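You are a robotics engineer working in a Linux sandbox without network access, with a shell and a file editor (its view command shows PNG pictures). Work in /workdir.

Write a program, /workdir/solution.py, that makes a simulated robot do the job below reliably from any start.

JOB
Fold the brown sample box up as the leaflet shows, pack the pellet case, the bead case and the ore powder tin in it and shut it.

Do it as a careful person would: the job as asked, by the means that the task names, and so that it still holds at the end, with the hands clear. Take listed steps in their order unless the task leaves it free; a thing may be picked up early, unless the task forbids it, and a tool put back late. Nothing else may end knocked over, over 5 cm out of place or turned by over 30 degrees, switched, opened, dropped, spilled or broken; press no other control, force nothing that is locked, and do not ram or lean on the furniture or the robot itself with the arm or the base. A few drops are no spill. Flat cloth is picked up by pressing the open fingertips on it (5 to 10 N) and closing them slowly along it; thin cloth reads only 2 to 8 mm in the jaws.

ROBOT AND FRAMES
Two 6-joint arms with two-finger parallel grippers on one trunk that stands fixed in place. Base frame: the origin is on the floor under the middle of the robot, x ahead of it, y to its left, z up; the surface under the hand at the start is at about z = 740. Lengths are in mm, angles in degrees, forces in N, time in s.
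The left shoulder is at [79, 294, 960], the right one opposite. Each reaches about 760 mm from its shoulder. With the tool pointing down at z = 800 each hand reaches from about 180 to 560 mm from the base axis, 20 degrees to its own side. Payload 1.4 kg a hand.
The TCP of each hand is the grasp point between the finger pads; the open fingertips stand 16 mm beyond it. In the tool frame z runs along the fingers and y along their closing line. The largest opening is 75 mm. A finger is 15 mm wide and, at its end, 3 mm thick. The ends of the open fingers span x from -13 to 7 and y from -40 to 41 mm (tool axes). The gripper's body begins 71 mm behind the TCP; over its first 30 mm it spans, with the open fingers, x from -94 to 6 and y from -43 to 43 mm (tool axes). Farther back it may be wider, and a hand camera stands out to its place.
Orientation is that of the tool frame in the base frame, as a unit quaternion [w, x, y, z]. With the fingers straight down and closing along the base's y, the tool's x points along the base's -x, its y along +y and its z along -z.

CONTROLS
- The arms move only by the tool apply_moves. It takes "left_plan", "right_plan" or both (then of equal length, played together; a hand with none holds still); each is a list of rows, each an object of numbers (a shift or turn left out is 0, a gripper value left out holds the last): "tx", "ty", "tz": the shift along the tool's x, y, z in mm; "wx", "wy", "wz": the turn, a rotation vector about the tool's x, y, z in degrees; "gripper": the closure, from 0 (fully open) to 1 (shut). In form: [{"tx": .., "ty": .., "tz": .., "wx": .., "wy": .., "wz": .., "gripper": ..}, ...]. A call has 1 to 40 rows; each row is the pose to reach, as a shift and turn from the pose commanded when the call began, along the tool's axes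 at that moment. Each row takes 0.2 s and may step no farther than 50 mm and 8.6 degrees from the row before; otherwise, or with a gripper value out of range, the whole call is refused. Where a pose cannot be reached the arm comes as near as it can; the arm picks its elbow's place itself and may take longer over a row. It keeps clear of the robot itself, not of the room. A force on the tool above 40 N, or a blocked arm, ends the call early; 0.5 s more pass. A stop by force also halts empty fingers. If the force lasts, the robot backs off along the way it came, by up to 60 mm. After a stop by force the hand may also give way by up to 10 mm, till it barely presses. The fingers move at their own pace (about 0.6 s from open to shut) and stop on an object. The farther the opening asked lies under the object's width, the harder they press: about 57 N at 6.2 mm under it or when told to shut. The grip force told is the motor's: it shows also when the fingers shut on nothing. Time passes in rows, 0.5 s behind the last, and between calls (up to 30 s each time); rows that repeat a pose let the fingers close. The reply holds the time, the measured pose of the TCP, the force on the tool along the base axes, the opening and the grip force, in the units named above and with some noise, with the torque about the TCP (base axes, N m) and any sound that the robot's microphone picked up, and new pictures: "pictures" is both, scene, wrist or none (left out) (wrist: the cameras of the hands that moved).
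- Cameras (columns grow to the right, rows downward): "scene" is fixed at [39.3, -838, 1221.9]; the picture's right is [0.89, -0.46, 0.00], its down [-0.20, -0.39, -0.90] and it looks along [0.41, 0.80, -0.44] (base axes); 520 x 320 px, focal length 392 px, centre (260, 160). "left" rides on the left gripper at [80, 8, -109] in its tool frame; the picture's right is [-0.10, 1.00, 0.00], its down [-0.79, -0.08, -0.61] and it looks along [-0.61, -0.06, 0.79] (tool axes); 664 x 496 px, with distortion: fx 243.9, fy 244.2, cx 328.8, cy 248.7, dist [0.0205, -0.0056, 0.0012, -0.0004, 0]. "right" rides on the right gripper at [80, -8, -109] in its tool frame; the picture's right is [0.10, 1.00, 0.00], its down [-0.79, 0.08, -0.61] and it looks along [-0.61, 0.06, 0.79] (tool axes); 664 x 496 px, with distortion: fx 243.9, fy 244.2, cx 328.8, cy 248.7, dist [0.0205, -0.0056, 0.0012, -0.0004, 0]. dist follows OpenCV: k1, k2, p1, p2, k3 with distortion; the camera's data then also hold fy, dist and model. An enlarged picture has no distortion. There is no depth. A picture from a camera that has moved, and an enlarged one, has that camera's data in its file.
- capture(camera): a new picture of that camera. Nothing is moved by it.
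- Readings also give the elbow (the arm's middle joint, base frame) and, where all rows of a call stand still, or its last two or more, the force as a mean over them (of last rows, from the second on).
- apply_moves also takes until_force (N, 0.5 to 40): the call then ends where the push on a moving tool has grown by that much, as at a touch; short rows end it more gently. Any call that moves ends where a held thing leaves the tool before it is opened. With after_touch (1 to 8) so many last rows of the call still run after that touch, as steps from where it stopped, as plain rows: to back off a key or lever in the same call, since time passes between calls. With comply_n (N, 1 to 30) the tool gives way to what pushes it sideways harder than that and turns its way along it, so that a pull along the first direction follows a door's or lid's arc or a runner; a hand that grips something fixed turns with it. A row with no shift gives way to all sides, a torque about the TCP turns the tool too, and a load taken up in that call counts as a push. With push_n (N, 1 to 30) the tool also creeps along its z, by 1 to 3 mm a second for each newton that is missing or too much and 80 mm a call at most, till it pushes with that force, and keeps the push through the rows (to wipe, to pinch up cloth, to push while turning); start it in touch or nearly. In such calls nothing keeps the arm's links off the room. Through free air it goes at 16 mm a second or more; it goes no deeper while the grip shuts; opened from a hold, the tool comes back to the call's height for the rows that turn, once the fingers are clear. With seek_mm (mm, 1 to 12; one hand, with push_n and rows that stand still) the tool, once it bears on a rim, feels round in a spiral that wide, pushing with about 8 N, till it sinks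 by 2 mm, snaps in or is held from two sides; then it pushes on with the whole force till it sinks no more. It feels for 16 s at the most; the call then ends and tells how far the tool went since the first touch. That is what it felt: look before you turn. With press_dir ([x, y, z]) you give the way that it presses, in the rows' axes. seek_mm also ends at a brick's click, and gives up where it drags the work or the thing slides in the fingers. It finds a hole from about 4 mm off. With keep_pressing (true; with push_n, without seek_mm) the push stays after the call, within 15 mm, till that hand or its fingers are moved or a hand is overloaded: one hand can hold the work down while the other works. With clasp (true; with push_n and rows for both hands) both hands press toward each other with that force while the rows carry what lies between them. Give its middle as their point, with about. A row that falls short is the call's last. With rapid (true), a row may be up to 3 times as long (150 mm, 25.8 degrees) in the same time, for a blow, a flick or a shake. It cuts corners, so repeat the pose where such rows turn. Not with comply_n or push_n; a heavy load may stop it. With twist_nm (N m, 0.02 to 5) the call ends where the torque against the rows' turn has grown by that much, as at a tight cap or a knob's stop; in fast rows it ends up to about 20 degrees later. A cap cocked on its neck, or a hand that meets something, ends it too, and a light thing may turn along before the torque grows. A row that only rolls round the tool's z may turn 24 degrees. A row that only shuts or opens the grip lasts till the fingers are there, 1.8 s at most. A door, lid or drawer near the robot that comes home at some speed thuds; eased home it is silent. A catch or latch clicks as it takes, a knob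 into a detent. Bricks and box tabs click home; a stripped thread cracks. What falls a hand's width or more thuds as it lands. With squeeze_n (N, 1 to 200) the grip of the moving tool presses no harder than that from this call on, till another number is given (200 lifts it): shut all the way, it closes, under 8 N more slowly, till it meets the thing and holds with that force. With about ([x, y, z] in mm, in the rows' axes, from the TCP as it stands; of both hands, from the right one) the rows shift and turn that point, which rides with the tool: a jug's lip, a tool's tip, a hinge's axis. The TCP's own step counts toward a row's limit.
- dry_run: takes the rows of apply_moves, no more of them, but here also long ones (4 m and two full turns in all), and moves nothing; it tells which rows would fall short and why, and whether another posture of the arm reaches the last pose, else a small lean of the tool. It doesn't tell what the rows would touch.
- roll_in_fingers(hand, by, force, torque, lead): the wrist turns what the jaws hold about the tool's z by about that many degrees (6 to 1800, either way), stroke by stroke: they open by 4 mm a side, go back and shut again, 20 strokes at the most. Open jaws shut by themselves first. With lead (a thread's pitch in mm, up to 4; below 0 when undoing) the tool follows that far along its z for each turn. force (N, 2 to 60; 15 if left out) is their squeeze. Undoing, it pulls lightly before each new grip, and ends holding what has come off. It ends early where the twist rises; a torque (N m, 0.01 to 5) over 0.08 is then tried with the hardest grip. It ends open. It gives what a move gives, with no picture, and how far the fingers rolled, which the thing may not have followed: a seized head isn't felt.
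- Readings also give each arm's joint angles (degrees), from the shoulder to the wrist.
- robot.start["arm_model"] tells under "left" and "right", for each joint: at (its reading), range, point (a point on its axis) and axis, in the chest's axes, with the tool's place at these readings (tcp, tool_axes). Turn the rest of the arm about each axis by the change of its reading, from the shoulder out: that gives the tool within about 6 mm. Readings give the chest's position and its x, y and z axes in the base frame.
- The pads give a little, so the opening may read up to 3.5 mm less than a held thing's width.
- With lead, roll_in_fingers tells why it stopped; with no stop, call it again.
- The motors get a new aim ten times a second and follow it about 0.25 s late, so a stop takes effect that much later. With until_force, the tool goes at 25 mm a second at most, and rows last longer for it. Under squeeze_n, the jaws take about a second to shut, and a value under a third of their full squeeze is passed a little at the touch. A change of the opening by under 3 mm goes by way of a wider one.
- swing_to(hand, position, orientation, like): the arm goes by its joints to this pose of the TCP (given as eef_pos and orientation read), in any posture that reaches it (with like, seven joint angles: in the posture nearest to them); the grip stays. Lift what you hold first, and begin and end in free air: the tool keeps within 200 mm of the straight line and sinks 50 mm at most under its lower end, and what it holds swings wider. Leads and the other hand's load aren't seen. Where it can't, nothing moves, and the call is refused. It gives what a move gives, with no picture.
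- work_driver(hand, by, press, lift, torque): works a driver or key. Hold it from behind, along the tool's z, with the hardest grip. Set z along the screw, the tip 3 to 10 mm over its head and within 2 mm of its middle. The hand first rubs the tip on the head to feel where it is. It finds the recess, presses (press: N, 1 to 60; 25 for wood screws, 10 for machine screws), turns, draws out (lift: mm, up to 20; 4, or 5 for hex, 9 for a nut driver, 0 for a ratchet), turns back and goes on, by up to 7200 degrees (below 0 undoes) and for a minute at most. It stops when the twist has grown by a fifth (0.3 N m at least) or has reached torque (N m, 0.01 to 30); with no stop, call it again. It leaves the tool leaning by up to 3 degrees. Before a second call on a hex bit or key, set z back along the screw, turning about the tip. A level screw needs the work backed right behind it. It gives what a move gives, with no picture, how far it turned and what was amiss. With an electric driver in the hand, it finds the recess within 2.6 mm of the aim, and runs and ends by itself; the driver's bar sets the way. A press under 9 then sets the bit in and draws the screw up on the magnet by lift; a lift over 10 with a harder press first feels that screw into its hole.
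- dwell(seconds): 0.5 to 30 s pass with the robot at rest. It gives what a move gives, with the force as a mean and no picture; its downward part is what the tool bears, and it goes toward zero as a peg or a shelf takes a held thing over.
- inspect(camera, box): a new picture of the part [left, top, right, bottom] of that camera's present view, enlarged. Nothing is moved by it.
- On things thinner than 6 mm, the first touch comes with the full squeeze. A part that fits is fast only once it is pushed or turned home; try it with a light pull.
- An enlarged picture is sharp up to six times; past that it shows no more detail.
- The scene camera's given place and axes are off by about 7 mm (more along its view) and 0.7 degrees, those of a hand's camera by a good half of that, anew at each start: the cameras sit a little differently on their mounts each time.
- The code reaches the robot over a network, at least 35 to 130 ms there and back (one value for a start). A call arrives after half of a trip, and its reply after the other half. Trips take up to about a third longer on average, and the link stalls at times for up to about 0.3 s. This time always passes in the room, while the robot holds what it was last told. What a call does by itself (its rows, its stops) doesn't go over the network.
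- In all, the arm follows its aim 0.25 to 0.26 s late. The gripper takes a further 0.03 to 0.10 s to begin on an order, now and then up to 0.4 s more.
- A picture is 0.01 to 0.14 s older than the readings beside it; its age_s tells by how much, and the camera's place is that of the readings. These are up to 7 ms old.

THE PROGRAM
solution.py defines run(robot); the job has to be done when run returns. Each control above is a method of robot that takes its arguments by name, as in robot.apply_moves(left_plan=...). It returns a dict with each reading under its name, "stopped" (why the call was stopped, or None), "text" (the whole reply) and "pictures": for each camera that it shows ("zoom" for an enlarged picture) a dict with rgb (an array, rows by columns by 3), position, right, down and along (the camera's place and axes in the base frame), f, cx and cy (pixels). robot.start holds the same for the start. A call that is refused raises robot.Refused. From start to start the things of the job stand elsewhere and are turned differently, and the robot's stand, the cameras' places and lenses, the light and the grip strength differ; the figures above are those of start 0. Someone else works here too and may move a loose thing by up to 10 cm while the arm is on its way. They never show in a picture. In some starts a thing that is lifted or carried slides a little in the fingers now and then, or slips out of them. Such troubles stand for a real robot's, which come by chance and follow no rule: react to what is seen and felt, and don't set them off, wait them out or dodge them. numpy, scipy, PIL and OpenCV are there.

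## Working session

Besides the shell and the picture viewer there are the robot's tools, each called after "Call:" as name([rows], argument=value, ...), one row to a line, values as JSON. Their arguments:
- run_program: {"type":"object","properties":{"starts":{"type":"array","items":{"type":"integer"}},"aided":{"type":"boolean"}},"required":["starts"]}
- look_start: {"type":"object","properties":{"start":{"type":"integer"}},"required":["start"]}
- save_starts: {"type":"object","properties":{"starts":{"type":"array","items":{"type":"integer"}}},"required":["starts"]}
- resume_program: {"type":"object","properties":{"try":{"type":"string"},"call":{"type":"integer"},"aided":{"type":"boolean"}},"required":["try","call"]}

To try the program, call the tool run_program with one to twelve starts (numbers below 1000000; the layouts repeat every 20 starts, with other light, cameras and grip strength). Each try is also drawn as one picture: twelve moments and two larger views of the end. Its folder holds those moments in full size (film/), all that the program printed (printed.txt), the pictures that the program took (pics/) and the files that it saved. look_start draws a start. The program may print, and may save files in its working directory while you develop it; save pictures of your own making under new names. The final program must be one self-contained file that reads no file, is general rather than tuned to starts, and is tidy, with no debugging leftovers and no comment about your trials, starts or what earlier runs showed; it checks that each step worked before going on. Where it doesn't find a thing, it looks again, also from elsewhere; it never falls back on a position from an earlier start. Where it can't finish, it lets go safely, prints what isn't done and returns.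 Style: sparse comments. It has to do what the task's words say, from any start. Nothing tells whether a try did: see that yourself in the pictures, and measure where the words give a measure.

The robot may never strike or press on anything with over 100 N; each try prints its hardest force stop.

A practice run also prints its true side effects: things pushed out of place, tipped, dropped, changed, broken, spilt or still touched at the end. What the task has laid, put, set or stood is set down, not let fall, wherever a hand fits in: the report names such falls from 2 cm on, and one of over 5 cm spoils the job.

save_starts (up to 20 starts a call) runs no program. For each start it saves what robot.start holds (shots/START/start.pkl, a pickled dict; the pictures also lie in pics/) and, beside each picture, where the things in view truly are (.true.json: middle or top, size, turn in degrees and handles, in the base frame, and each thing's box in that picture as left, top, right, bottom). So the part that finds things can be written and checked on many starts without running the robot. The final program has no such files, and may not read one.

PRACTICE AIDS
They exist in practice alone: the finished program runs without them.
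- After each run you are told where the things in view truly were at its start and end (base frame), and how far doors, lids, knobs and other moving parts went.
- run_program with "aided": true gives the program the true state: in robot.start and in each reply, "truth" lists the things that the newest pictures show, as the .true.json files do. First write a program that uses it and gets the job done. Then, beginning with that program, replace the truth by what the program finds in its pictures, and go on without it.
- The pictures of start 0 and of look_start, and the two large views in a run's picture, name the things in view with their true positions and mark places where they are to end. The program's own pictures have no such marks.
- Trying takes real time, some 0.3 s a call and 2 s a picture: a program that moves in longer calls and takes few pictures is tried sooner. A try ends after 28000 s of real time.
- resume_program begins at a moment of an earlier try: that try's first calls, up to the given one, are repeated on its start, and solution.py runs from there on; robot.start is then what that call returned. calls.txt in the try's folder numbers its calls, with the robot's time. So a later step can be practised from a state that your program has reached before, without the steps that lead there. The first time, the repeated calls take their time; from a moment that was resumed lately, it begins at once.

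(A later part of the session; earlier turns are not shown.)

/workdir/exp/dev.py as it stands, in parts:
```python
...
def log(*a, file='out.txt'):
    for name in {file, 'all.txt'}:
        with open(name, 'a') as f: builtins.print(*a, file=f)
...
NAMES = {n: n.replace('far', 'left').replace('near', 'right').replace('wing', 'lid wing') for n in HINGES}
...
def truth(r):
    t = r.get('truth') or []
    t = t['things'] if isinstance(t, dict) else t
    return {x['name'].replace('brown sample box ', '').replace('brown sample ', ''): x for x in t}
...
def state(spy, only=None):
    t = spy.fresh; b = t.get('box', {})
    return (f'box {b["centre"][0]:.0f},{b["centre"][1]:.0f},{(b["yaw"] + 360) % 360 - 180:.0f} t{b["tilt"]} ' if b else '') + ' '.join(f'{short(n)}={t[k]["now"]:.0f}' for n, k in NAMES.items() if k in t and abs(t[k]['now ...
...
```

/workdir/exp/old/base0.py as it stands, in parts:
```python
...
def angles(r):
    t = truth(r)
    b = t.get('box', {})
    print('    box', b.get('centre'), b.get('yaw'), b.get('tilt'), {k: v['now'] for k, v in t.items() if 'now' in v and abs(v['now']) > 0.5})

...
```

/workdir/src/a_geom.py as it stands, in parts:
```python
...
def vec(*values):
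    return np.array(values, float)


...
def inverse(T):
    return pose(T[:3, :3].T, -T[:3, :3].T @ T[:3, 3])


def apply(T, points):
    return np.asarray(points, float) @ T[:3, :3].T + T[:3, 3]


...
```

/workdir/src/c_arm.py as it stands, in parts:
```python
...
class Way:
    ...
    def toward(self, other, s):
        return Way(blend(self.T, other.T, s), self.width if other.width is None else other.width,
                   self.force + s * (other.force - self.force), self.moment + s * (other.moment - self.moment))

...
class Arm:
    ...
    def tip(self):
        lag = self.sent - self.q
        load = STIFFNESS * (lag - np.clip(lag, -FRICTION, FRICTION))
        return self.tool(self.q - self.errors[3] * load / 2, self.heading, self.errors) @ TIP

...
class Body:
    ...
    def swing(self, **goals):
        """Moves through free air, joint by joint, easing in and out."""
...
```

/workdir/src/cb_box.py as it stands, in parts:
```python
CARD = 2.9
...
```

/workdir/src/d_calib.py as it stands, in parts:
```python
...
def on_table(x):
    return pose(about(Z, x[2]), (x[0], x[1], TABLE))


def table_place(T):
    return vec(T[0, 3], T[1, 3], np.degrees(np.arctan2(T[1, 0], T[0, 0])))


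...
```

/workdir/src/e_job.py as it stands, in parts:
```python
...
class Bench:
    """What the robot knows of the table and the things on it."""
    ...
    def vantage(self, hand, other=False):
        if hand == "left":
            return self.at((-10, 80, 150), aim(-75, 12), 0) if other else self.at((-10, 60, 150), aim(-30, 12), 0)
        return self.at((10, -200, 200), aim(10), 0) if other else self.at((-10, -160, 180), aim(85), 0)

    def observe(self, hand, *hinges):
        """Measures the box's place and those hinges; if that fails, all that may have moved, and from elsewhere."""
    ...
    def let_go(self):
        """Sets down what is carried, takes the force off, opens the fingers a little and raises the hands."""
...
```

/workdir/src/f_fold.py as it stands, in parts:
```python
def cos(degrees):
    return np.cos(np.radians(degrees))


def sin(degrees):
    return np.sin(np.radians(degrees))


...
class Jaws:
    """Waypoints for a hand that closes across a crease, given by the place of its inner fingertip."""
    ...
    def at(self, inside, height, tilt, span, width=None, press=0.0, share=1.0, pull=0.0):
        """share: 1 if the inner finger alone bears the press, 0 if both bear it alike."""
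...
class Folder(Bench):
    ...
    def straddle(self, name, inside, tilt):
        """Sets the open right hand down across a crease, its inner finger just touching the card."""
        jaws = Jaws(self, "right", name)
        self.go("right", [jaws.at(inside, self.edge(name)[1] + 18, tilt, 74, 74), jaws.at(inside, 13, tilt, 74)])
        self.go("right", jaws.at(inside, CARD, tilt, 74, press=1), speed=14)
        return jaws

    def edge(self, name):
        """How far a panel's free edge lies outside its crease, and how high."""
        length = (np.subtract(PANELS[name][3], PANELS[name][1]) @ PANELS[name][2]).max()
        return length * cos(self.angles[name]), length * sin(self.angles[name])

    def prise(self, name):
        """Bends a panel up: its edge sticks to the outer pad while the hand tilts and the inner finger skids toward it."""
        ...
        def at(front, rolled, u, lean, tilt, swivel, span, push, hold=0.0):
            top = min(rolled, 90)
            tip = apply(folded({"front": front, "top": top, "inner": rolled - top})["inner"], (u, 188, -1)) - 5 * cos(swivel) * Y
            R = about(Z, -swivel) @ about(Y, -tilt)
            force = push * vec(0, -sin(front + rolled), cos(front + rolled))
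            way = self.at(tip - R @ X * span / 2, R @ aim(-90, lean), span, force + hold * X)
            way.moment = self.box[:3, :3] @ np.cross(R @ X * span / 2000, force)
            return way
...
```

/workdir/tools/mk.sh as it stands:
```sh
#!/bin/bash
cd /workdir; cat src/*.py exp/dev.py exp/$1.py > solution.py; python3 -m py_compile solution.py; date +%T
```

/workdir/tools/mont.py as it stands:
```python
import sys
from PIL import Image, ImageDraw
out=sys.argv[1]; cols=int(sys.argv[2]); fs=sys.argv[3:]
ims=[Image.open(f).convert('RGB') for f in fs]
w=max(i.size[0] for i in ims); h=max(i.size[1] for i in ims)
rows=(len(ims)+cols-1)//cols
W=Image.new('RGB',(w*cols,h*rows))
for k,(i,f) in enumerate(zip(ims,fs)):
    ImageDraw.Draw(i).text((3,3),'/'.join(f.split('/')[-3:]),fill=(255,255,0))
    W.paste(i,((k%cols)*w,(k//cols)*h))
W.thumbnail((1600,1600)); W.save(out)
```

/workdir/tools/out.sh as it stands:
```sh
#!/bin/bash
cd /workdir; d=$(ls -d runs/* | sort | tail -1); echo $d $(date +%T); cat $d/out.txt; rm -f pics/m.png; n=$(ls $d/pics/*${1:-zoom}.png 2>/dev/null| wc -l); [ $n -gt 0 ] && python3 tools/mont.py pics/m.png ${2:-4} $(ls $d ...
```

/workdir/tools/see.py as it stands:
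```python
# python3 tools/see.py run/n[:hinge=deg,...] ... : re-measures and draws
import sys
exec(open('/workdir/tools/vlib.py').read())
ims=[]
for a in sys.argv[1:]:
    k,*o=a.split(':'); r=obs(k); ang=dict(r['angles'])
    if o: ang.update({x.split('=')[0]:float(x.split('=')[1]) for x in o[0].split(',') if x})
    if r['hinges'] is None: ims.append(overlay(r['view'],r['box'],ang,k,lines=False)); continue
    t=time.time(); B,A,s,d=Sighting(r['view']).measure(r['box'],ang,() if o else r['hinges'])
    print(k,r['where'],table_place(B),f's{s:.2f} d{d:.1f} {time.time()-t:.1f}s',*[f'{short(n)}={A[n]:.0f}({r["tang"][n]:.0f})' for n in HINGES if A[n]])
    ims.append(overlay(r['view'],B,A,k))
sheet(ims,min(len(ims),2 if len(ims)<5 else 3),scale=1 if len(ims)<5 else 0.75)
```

```bash
cd /workdir; cat > exp/a.py <<'E'
FROM, UNTIL, MAXFAIL = ('056_start11', 78, 'raise_sides'), 'raise_sides', 0
_go = Bench.go
def go(self, hand, ways, **o):
    if o.get('squeeze_n') not in (5, 12): return _go(self, hand, ways, **o)
    a = self.arms[hand]
    if o['squeeze_n'] == 12:
        w = [a.way] + ways; ways = [p.toward(q, s) for p, q in zip(w, w[1:]) for s in (0.5, 1)][:8]
    for w in ways:
        _go(self, hand, w, **o); spy = self.body.robot; spy.capture(camera=hand)
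        T = inverse(self.box) @ a.tip(); tips = [apply(T, (0, s * a.width / 2, 0))[::2] for s in (-1, 1)]
        log(o['squeeze_n'], *tips, 'w', a.width, 'g', a.grip_force, 'ft', np.round(spy.last['right_ft_force']), state(spy))
Bench.go = go
def raise_sides(self):
    for k in range(2):
        self.prise('far side'); self.body.swing(right=self.vantage('right')); self.observe('right', 'far side')
        self.angles['far side'] = self.body.robot.truth['left side']['now']
Folder.raise_sides = raise_sides
E
tools/mk.sh a; python3 tools/see.py 056_start11/106 056_start4/51 056_start6/621 056_start20/376
```

```text
05:28:29
056_start11/106 stand_up:1088 [ 385.8 -141.1   -0. ] s0.93 d3.0 0.4s FS=14(7)
056_start4/51 stand_up:1088 [ 409.7 -137.5   -2.3] s0.96 d1.5 0.3s FS=72(14)
056_start6/621 raise_back:1261 [390.2 -94.3  -0.7] s0.76 d1.2 1.1s front=90(90) top=80(82) inner=100(97) back=20(0) flap=55(87) FS=92(91) FW=75(82) FFE=89(90) FBE=83(88) NS=91(91) NW=81(81) NFE=89(90) NBE=87(89)
```

Call:
resume_program(try="056_start11", call=78, aided=true)

```text
start 11: the program ran to its end; ended at 240 s after 57 calls; force stops 1, the hardest at 40 N; side effects: sample box is still touched; picture: runs/057_start11/film.png
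truly, at the start (base frame, mm): brown sample box middle [459.0, -218.0, 741.0], turned 171.0 degrees; pellet case middle [523.0, 84.0, 749.0], turned 148.0 degrees; brown sample box inside top [458.0, -220.0, 743.0], turned 171.0 degrees; bead case middle [426.0, 79.0, 749.0], turned 69.0 degrees; ore powder tin middle [346.0, 37.0, 749.0], turned -6.0 degrees; brown sample box right side middle [349.0, -202.0, 741.0], turned to -0.0 degrees (shut 90.0, open 0.0); brown sample box right back ear middle [332.0, -316.0, 741.0], turned to 0.0 degrees (shut 90.0, open 0.0); brown sample box right front ear middle [367.0, -88.0, 741.0], turned to -0.0 degrees (shut 90.0, open 0.0); brown sample box inner wall middle [485.0, -45.0, 741.0], turned to -0.0 degrees (shut 90.0, open 0.0); brown sample box back wall middle [441.0, -333.0, 741.0], turned to -0.0 degrees (shut 90.0, open 0.0); brown sample box wall top middle [480.0, -74.0, 741.0], turned to -0.0 degrees (shut 90.0, open 0.0); brown sample box front wall middle [476.0, -104.0, 741.0], turned to -0.0 degrees (shut 90.0, open 0.0); brown sample box right lid wing middle [325.0, -431.0, 741.0], turned to 0.0 degrees (shut 90.0, open 0.0); brown sample box lid middle [425.0, -442.0, 741.0], turned to -0.0 degrees (shut 90.0, open 0.0); brown sample box left side middle [568.0, -235.0, 741.0], turned to -0.0 degrees (shut 90.0, open 0.0); brown sample box left back ear middle [551.0, -349.0, 741.0], turned to 0.0 degrees (shut 90.0, open 0.0)
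truly, at the end (base frame, mm): brown sample box middle [281.0, -175.0, 741.0], turned -172.0 degrees; pellet case middle [540.0, 105.0, 749.0], turned 151.0 degrees; brown sample box inside top [281.0, -177.0, 743.0], turned -172.0 degrees; bead case middle [578.0, 166.0, 749.0], turned 105.0 degrees; ore powder tin middle [596.0, 58.0, 749.0], turned 20.0 degrees; brown sample box left side middle [391.0, -160.0, 742.0], turned to 0.2 degrees (shut 90.0, open 0.0); brown sample box left back ear middle [406.0, -274.0, 742.0], turned to 0.7 degrees (shut 90.0, open 0.0); brown sample box left front ear middle [375.0, -46.0, 742.0], turned to 0.6 degrees (shut 90.0, open 0.0); brown sample box back wall middle [297.0, -290.0, 742.0], turned to 0.0 degrees (shut 90.0, open 0.0); brown sample box front wall middle [265.0, -60.0, 742.0], turned to 0.1 degrees (shut 90.0, open 0.0); brown sample box wall top middle [261.0, -31.0, 742.0], turned to -0.1 degrees (shut 90.0, open 0.0); brown sample box inner wall middle [257.0, -1.0, 742.0], turned to 0.1 degrees (shut 90.0, open 0.0); brown sample box right side middle [171.0, -190.0, 742.0], turned to 0.1 degrees (shut 90.0, open 0.0); brown sample box left lid wing middle [412.0, -389.0, 742.0], turned to 0.3 degrees (shut 90.0, open 0.0); brown sample box right back ear middle [187.0, -304.0, 742.0], turned to 0.1 degrees (shut 90.0, open 0.0); brown sample box lid middle [312.0, -399.0, 742.0], turned to -0.0 degrees (shut 90.0, open 0.0)
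truly, parts that move: brown sample box right side turns from 90 (shut) to 0 (open) degrees: -0 at the start, -0 to 0.1 on the way, 0.1 at the end; brown sample box right back ear turns from 90 (shut) to 0 (open) degrees: 0 at the start, 0 to 0.2 on the way, 0.1 at the end; brown sample box right front ear turns from 90 (shut) to 0 (open) degrees: -0 at the start, -0 to 0.1 on the way, 0 at the end; brown sample box inner wall turns from 90 (shut) to 0 (open) degrees: -0 at the start, -0 to 0.2 on the way, 0.1 at the end; brown sample box back wall turns from 90 (shut) to 0 (open) degrees: -0 at the start, -0 to 0.1 on the way, 0 at the end; brown sample box wall top turns from 90 (shut) to 0 (open) degrees: -0 at the start, -0.2 to -0 on the way, -0.1 at the end; brown sample box front wall turns from 90 (shut) to 0 (open) degrees: -0 at the start, -0 to 0.2 on the way, 0.1 at the end; brown sample box right lid wing turns from 90 (shut) to 0 (open) degrees: 0 at the start, 0 to 0.7 on the way, 0.7 at the end
```

```bash
cd /workdir; tools/out.sh right 3 9 | sed 's/  */ /g'
```

```text
runs/057_start11 05:35:51
== raise_sides #78 t188 05:32:39 
5 [135.1 -1. ] [72.2 1.8] w 62.9 g 2.3 ft [5. 2. 2.] box 410,-138,0 t0 
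5 [130.4 -0.8] [81.5 0.8] w 49.0 g 1.9 ft [4. 3. 2.] box 405,-138,0 t0 FS=1
5 [123. -0.1] [88.8 0.9] w 34.3 g 0.1 ft [-3. -2. 4.] box 399,-139,1 t0 
5 [118.4 -0.9] [94.9 -0.3] w 23.5 g 3.4 ft [-1. -2. 12.] box 395,-139,1 t0 
12 [113.3 -0.4] [107.5 -0.3] w 5.8 g 2.8 ft [ 3. 2. 11.] box 391,-139,1 t0 
12 [110.3 -0.7] [110.3 -0.7] w 0.0 g 13.4 ft [ 2. 1. 13.] box 391,-139,1 t0 
12 [110.1 -1. ] [110.1 -1. ] w 0.0 g 13.7 ft [ 6. 2. 14.] box 391,-139,1 t0 
12 [109.2 -0.1] [109.2 -0.1] w 0.0 g 13.2 ft [ 6. 2. 13.] box 391,-139,1 t0 
12 [108.6 -0.3] [108.6 -0.3] w 0.0 g 13.0 ft [6. 2. 9.] box 391,-139,1 t0 
12 [102.6 0.2] [102.6 0.2] w 0.0 g 12.8 ft [6. 3. 9.] box 386,-142,2 t0 
12 [97.9 0.4] [97.9 0.4] w 0.0 g 12.8 ft [6. 3. 6.] box 382,-144,2 t0 
12 [93.1 1.1] [93.1 1.1] w 0.0 g 13.6 ft [5. 1. 6.] box 377,-146,2 t0 
#107 t215 raise_sides:1619 r [ 347.4 -152.5 1.7] e [-14.6 -5.5 -1.3] s0.93 d1.6 FS=0(-0)
5 [131.8 1.4] [85.2 2.5] w 46.6 g 0.3 ft [0. 0. 2.] box 357,-148,3 t0 
5 [126.3 1.2] [94.3 1.8] w 32.0 g 0.1 ft [-1. -2. 2.] box 354,-148,3 t0 
5 [119.2 1.6] [104.9 1.7] w 14.3 g 0.9 ft [-2. -2. 2.] box 348,-149,4 t0 
5 [112.3 0.1] [112.3 0.1] w 0.0 g 3.6 ft [ 7. 2. 15.] box 347,-149,4 t0 
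12 [78. 1.4] [78. 1.4] w 0.0 g 3.7 ft [5. 1. 5.] box 315,-158,5 t0 
12 [20.7 5.5] [20.7 5.5] w 0.0 g 3.9 ft [ 2. 1. -1.] box 279,-170,7 t1 
12 [1.9 6.3] [1.9 6.3] w 0.0 g 4.0 ft [ 5. 1. -2.] box 273,-172,8 t3 
12 [-9.1 4.9] [-9.1 4.9] w 0.0 g 3.9 ft [ 1. -0. 0.] box 270,-174,8 t2 
12 [-12.1 4.6] [-12.1 4.6] w 0.0 g 4.3 ft [ 0. -1. -0.] box 269,-174,8 t1 
12 [-11.7 3.9] [-11.7 3.9] w 0.0 g 3.6 ft [4. 2. 0.] box 269,-174,8 t0 
12 [-12.1 4. ] [-12.1 4. ] w 0.0 g 3.4 ft [3. 0. 0.] box 269,-174,8 t0 
12 [-11.2 4. ] [-11.2 4. ] w 0.0 g 3.9 ft [1. 2. 4.] box 269,-174,8 t0 
 #134 prise:1061 >> stopped in row 5 (right hand): the force on the tool passed its limit at 40 N (the readings are from after the stop); th []
o)
 ~~~~^^^^^^^^^^^^^^^^^
 File "solution.py", line 312, in play
 raise Trouble("an arm was held up")
<run_path>.Trouble: an arm was held up

 #135 run:1464 PEEK box 281,-175,8 t0 
```

View /workdir/pics/v.png

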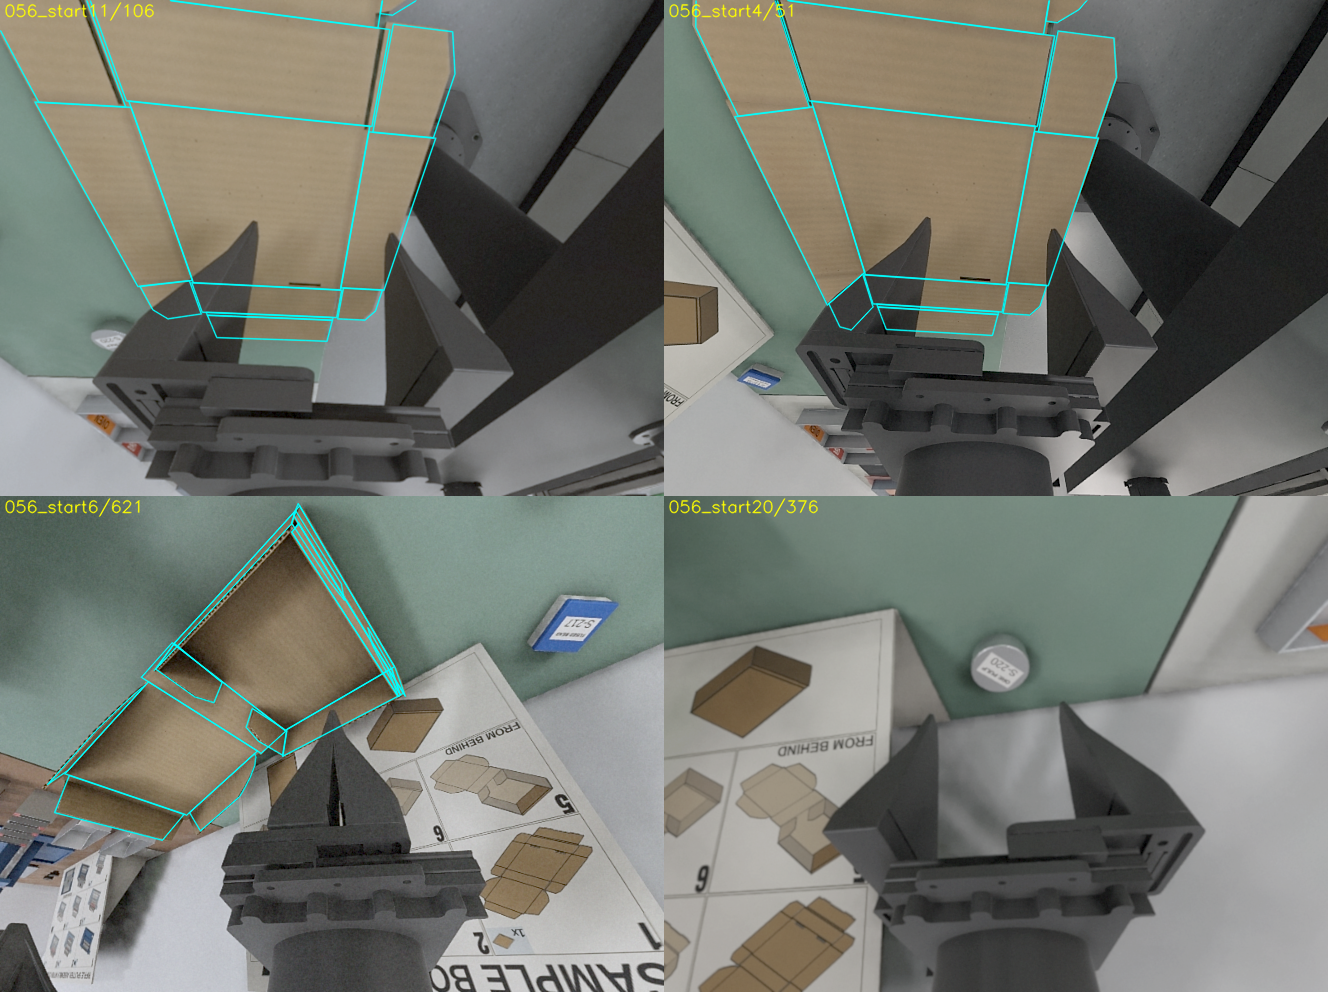

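```bash
cd /workdir; cat > exp/a.py <<'E'
FROM, UNTIL, MAXFAIL = ('056_start11', 78, 'raise_sides'), 'raise_sides', 0
def stroke(self, name, P0=10, P=18, S=11, steps=False, speed=40, pull=6):
    a = self.arms['right']; spy = self.body.robot
    def say(tag, look=True):
        if look: spy.capture(camera='right')
        T = inverse(jaws.frame) @ a.tip(); tips = sorted([apply(T, (0, s * a.width / 2, 0))[::2] for s in (-1, 1)], key=lambda p: p[0])
        log(' ', tag, *tips, 'w', a.width, 'g', a.grip_force, 'ft', np.round(spy.last['right_ft_force']), state(spy, [name]) if look else '')
    log(name, P0, P, S, speed)
    out, up = self.edge(name)
    length, bite = np.hypot(out, up), min(up + 1, 42)
    inside, level = 70 - out, -3 if up < 5 else -1
    jaws = self.straddle(name, inside, level)
    try:
        self.go('right', [jaws.at(inside, CARD, level, 74, 74, P0)] + [jaws.at(inside, CARD, level, 70, 0, P0, pull=-P0 / 6)] * 3, squeeze_n=5); say('pinch', 0)
        def stage(tilt, press):
            lead = np.degrees(np.arcsin((d * sin(tilt) + bite) / length))
            return jaws.at(d, CARD, tilt, d * cos(tilt) + length * cos(lead), 0, press, pull=-press / pull)
        d = a.width - out
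        self.go('right', stage(1, P)); say('press', 0)
        if steps:
            for t in (1, 7, 14, 21, 28, 35, 42): self.go('right', stage(t, P), squeeze_n=S, speed=speed); say(t)
        else: self.go('right', [stage(t, P) for t in (1, 2, 12, 22, 32, 42)], squeeze_n=S, speed=speed); say('end')
        self.go("right", [jaws.at(10, CARD + 2, 42, 74, 74), jaws.at(10, CARD + 4, 42, 74), jaws.at(inside, 70, 0, 74)], speed=80)
    except Trouble: self.let_go()
    spy.capture(camera='right'); b = spy.truth['box']; self.angles[name] = spy.truth[NAMES[name]]['now']
    self.box = on_table(vec(*b['centre'][:2], b['yaw'] + 180) + OFF); log('  rest', self.angles[name])
def raise_sides(self):
    global OFF
    spy = self.body.robot; self.body.swing(right=self.vantage('right')); self.observe('right'); b = spy.truth['box']
    OFF = table_place(self.box) - vec(*b['centre'][:2], b['yaw'] + 180)
    stroke(self, 'far side', steps=True)
    stroke(self, 'far wing')
    self.body.swing(right=Jaws(self, 'right', 'flap').at(20, 70, 0, 74, 74))
    stroke(self, 'flap', S=17, speed=50)
Folder.raise_sides = raise_sides
E
tools/mk.sh a
```

```text
05:36:42
```

Call:
resume_program(try="056_start11", call=78, aided=true)

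```text
start 11: the program ran to its end; ended at 253 s after 40 calls; force stops 0; side effects: none; picture: runs/058_start11/film.png
truly, at the start (base frame, mm): brown sample box middle [459.0, -218.0, 741.0], turned 171.0 degrees; pellet case middle [523.0, 84.0, 749.0], turned 148.0 degrees; brown sample box inside top [458.0, -220.0, 743.0], turned 171.0 degrees; bead case middle [426.0, 79.0, 749.0], turned 69.0 degrees; ore powder tin middle [346.0, 37.0, 749.0], turned -6.0 degrees; brown sample box right side middle [349.0, -202.0, 741.0], turned to -0.0 degrees (shut 90.0, open 0.0); brown sample box right back ear middle [332.0, -316.0, 741.0], turned to 0.0 degrees (shut 90.0, open 0.0); brown sample box right front ear middle [367.0, -88.0, 741.0], turned to -0.0 degrees (shut 90.0, open 0.0); brown sample box inner wall middle [485.0, -45.0, 741.0], turned to -0.0 degrees (shut 90.0, open 0.0); brown sample box back wall middle [441.0, -333.0, 741.0], turned to -0.0 degrees (shut 90.0, open 0.0); brown sample box wall top middle [480.0, -74.0, 741.0], turned to -0.0 degrees (shut 90.0, open 0.0); brown sample box front wall middle [476.0, -104.0, 741.0], turned to -0.0 degrees (shut 90.0, open 0.0); brown sample box right lid wing middle [325.0, -431.0, 741.0], turned to 0.0 degrees (shut 90.0, open 0.0); brown sample box lid middle [425.0, -442.0, 741.0], turned to -0.0 degrees (shut 90.0, open 0.0); brown sample box left side middle [568.0, -235.0, 741.0], turned to -0.0 degrees (shut 90.0, open 0.0); brown sample box left back ear middle [551.0, -349.0, 741.0], turned to 0.0 degrees (shut 90.0, open 0.0)
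truly, at the end (base frame, mm): brown sample box middle [389.0, -146.0, 742.0], turned -179.0 degrees; pellet case middle [540.0, 105.0, 749.0], turned 151.0 degrees; brown sample box inside top [389.0, -148.0, 743.0], turned -179.0 degrees; bead case middle [578.0, 166.0, 749.0], turned 105.0 degrees; ore powder tin middle [596.0, 58.0, 749.0], turned 20.0 degrees; brown sample box lid flap middle [396.0, -477.0, 749.0], turned to 20.7 degrees (shut 90.0, open 0.0); brown sample box lid middle [394.0, -372.0, 741.0], turned to 0.0 degrees (shut 90.0, open 0.0); brown sample box right lid wing middle [294.0, -378.0, 742.0], turned to 0.6 degrees (shut 90.0, open 0.0); brown sample box left lid wing middle [494.0, -374.0, 744.0], turned to 6.1 degrees (shut 90.0, open 0.0); brown sample box back wall middle [392.0, -262.0, 742.0], turned to -0.0 degrees (shut 90.0, open 0.0); brown sample box right back ear middle [281.0, -263.0, 742.0], turned to 0.1 degrees (shut 90.0, open 0.0); brown sample box left back ear middle [502.0, -259.0, 742.0], turned to 0.1 degrees (shut 90.0, open 0.0); brown sample box inner wall middle [386.0, 29.0, 742.0], turned to 0.1 degrees (shut 90.0, open 0.0); brown sample box wall top middle [386.0, 0.0, 742.0], turned to -0.1 degrees (shut 90.0, open 0.0); brown sample box front wall middle [387.0, -30.0, 742.0], turned to 0.1 degrees (shut 90.0, open 0.0); brown sample box right front ear middle [277.0, -33.0, 742.0], turned to 0.1 degrees (shut 90.0, open 0.0)
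truly, parts that move: brown sample box right side turns from 90 (shut) to 0 (open) degrees: -0 at the start, -0 to 0.1 on the way, 0.1 at the end; brown sample box right back ear turns from 90 (shut) to 0 (open) degrees: 0 at the start, 0 to 0.1 on the way, 0.1 at the end; brown sample box right front ear turns from 90 (shut) to 0 (open) degrees: -0 at the start, -0 to 0.1 on the way, 0.1 at the end; brown sample box inner wall turns from 90 (shut) to 0 (open) degrees: -0 at the start, -0 to 0.2 on the way, 0.1 at the end; brown sample box back wall turns from 90 (shut) to 0 (open) degrees: -0 at the start, -0.1 to -0 on the way, -0 at the end; brown sample box wall top turns from 90 (shut) to 0 (open) degrees: -0 at the start, -0.1 to -0 on the way, -0.1 at the end; brown sample box front wall turns from 90 (shut) to 0 (open) degrees: -0 at the start, -0 to 0.2 on the way, 0.1 at the end; brown sample box right lid wing turns from 90 (shut) to 0 (open) degrees: 0 at the start, 0 to 0.7 on the way, 0.6 at the end
The box is folded, packed and shut.
```

```bash
cd /workdir; tools/out.sh right 3 9 | sed 's/  */ /g'
```

```text
runs/058_start11 05:39:12
== raise_sides #78 t188 05:36:57 
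#80 t190 raise_sides:1633 r [ 397.8 -144.1 -1.4] e [-15.2 -6.1 -0.4] s0.95 d1.7
far side 10 18 11 40
 pinch [-6.3 1.4] [49. -0.] w 55.4 g 0.9 ft [ 2. -1. 8.] 
 press [ 1.7 -0.9] [28.9 -1.1] w 27.2 g 4.3 ft [-3. -1. 16.] 
 1 [13.8 -0.9] [16.2 -0.9] w 2.4 g 3.4 ft [ 5. 3. 20.] box 409,-138,0 t0 
 7 [12.6 -1. ] [12.6 -1. ] w 0.0 g 0.0 ft [ 5. 2. 16.] box 409,-138,0 t0 
 14 [11.9 -0.7] [11.9 -0.7] w 0.0 g 0.1 ft [ 5. 1. 16.] box 409,-138,0 t0 
 21 [11.8 0.7] [11.8 0.7] w 0.0 g 0.1 ft [ 5. 2. 12.] box 409,-138,0 t0 
 28 [9.8 0.5] [9.8 0.5] w 0.0 g 0.1 ft [7. 1. 8.] box 408,-138,0 t0 
 35 [5.1 1. ] [5.1 1. ] w 0.0 g 0.1 ft [4. 1. 8.] box 404,-140,0 t0 
 42 [1.9 2.3] [1.9 2.3] w 0.0 g 0.1 ft [5. 1. 5.] box 401,-141,0 t0 
 rest 0.0
far wing 10 18 11 40
 pinch [-20.7 -0.2] [39. -3.1] w 59.8 g 4.6 ft [2. 1. 8.] 
 press [-21.8 -1.4] [38. -1.7] w 59.8 g 4.1 ft [ 7. 0. 16.] 
 end [-18.8 2.3] [ 2.8 19.9] w 27.9 g 0.1 ft [-4. 3. 14.] box 389,-140,1 t0 FW=6
 rest 6.1
flap 10 18 17 50
 pinch [-25.4 -0. ] [43.5 -2.8] w 69.0 g 6.6 ft [ 2. -2. 12.] 
 press [-26.1 -1.2] [42.9 -0.5] w 69.0 g 6.6 ft [ 1. -4. 18.] 
 end [-19.2 1.2] [-15.5 4.2] w 4.8 g 0.1 ft [ 3. 0. 10.] box 389,-143,1 t0 flap=21
 rest 20.7
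PRINT The box is folded, packed and shut.
 #118 run:1604 PEEK box 389,-146,1 t0 flap=21 FW=6
END 05:38:46
```

```bash
cd /workdir && wc -l src/*.py && ls runs | tail -20
```

```text
  112 src/a_geom.py
   36 src/b_view.py
  208 src/c_arm.py
   49 src/cb_box.py
  194 src/d_calib.py
  145 src/dd_track.py
   77 src/de_table.py
  162 src/e_job.py
  317 src/f_fold.py
  172 src/g_pack.py
 1472 total
043_start0
044_start0
045_start0
046_start0
047_start0
048_start0
049_start0
050_start0
051_start0
052_start0
053_start0
054_start0
054_start2
055_start0
056_start11
056_start20
056_start4
056_start6
057_start11
058_start11
```

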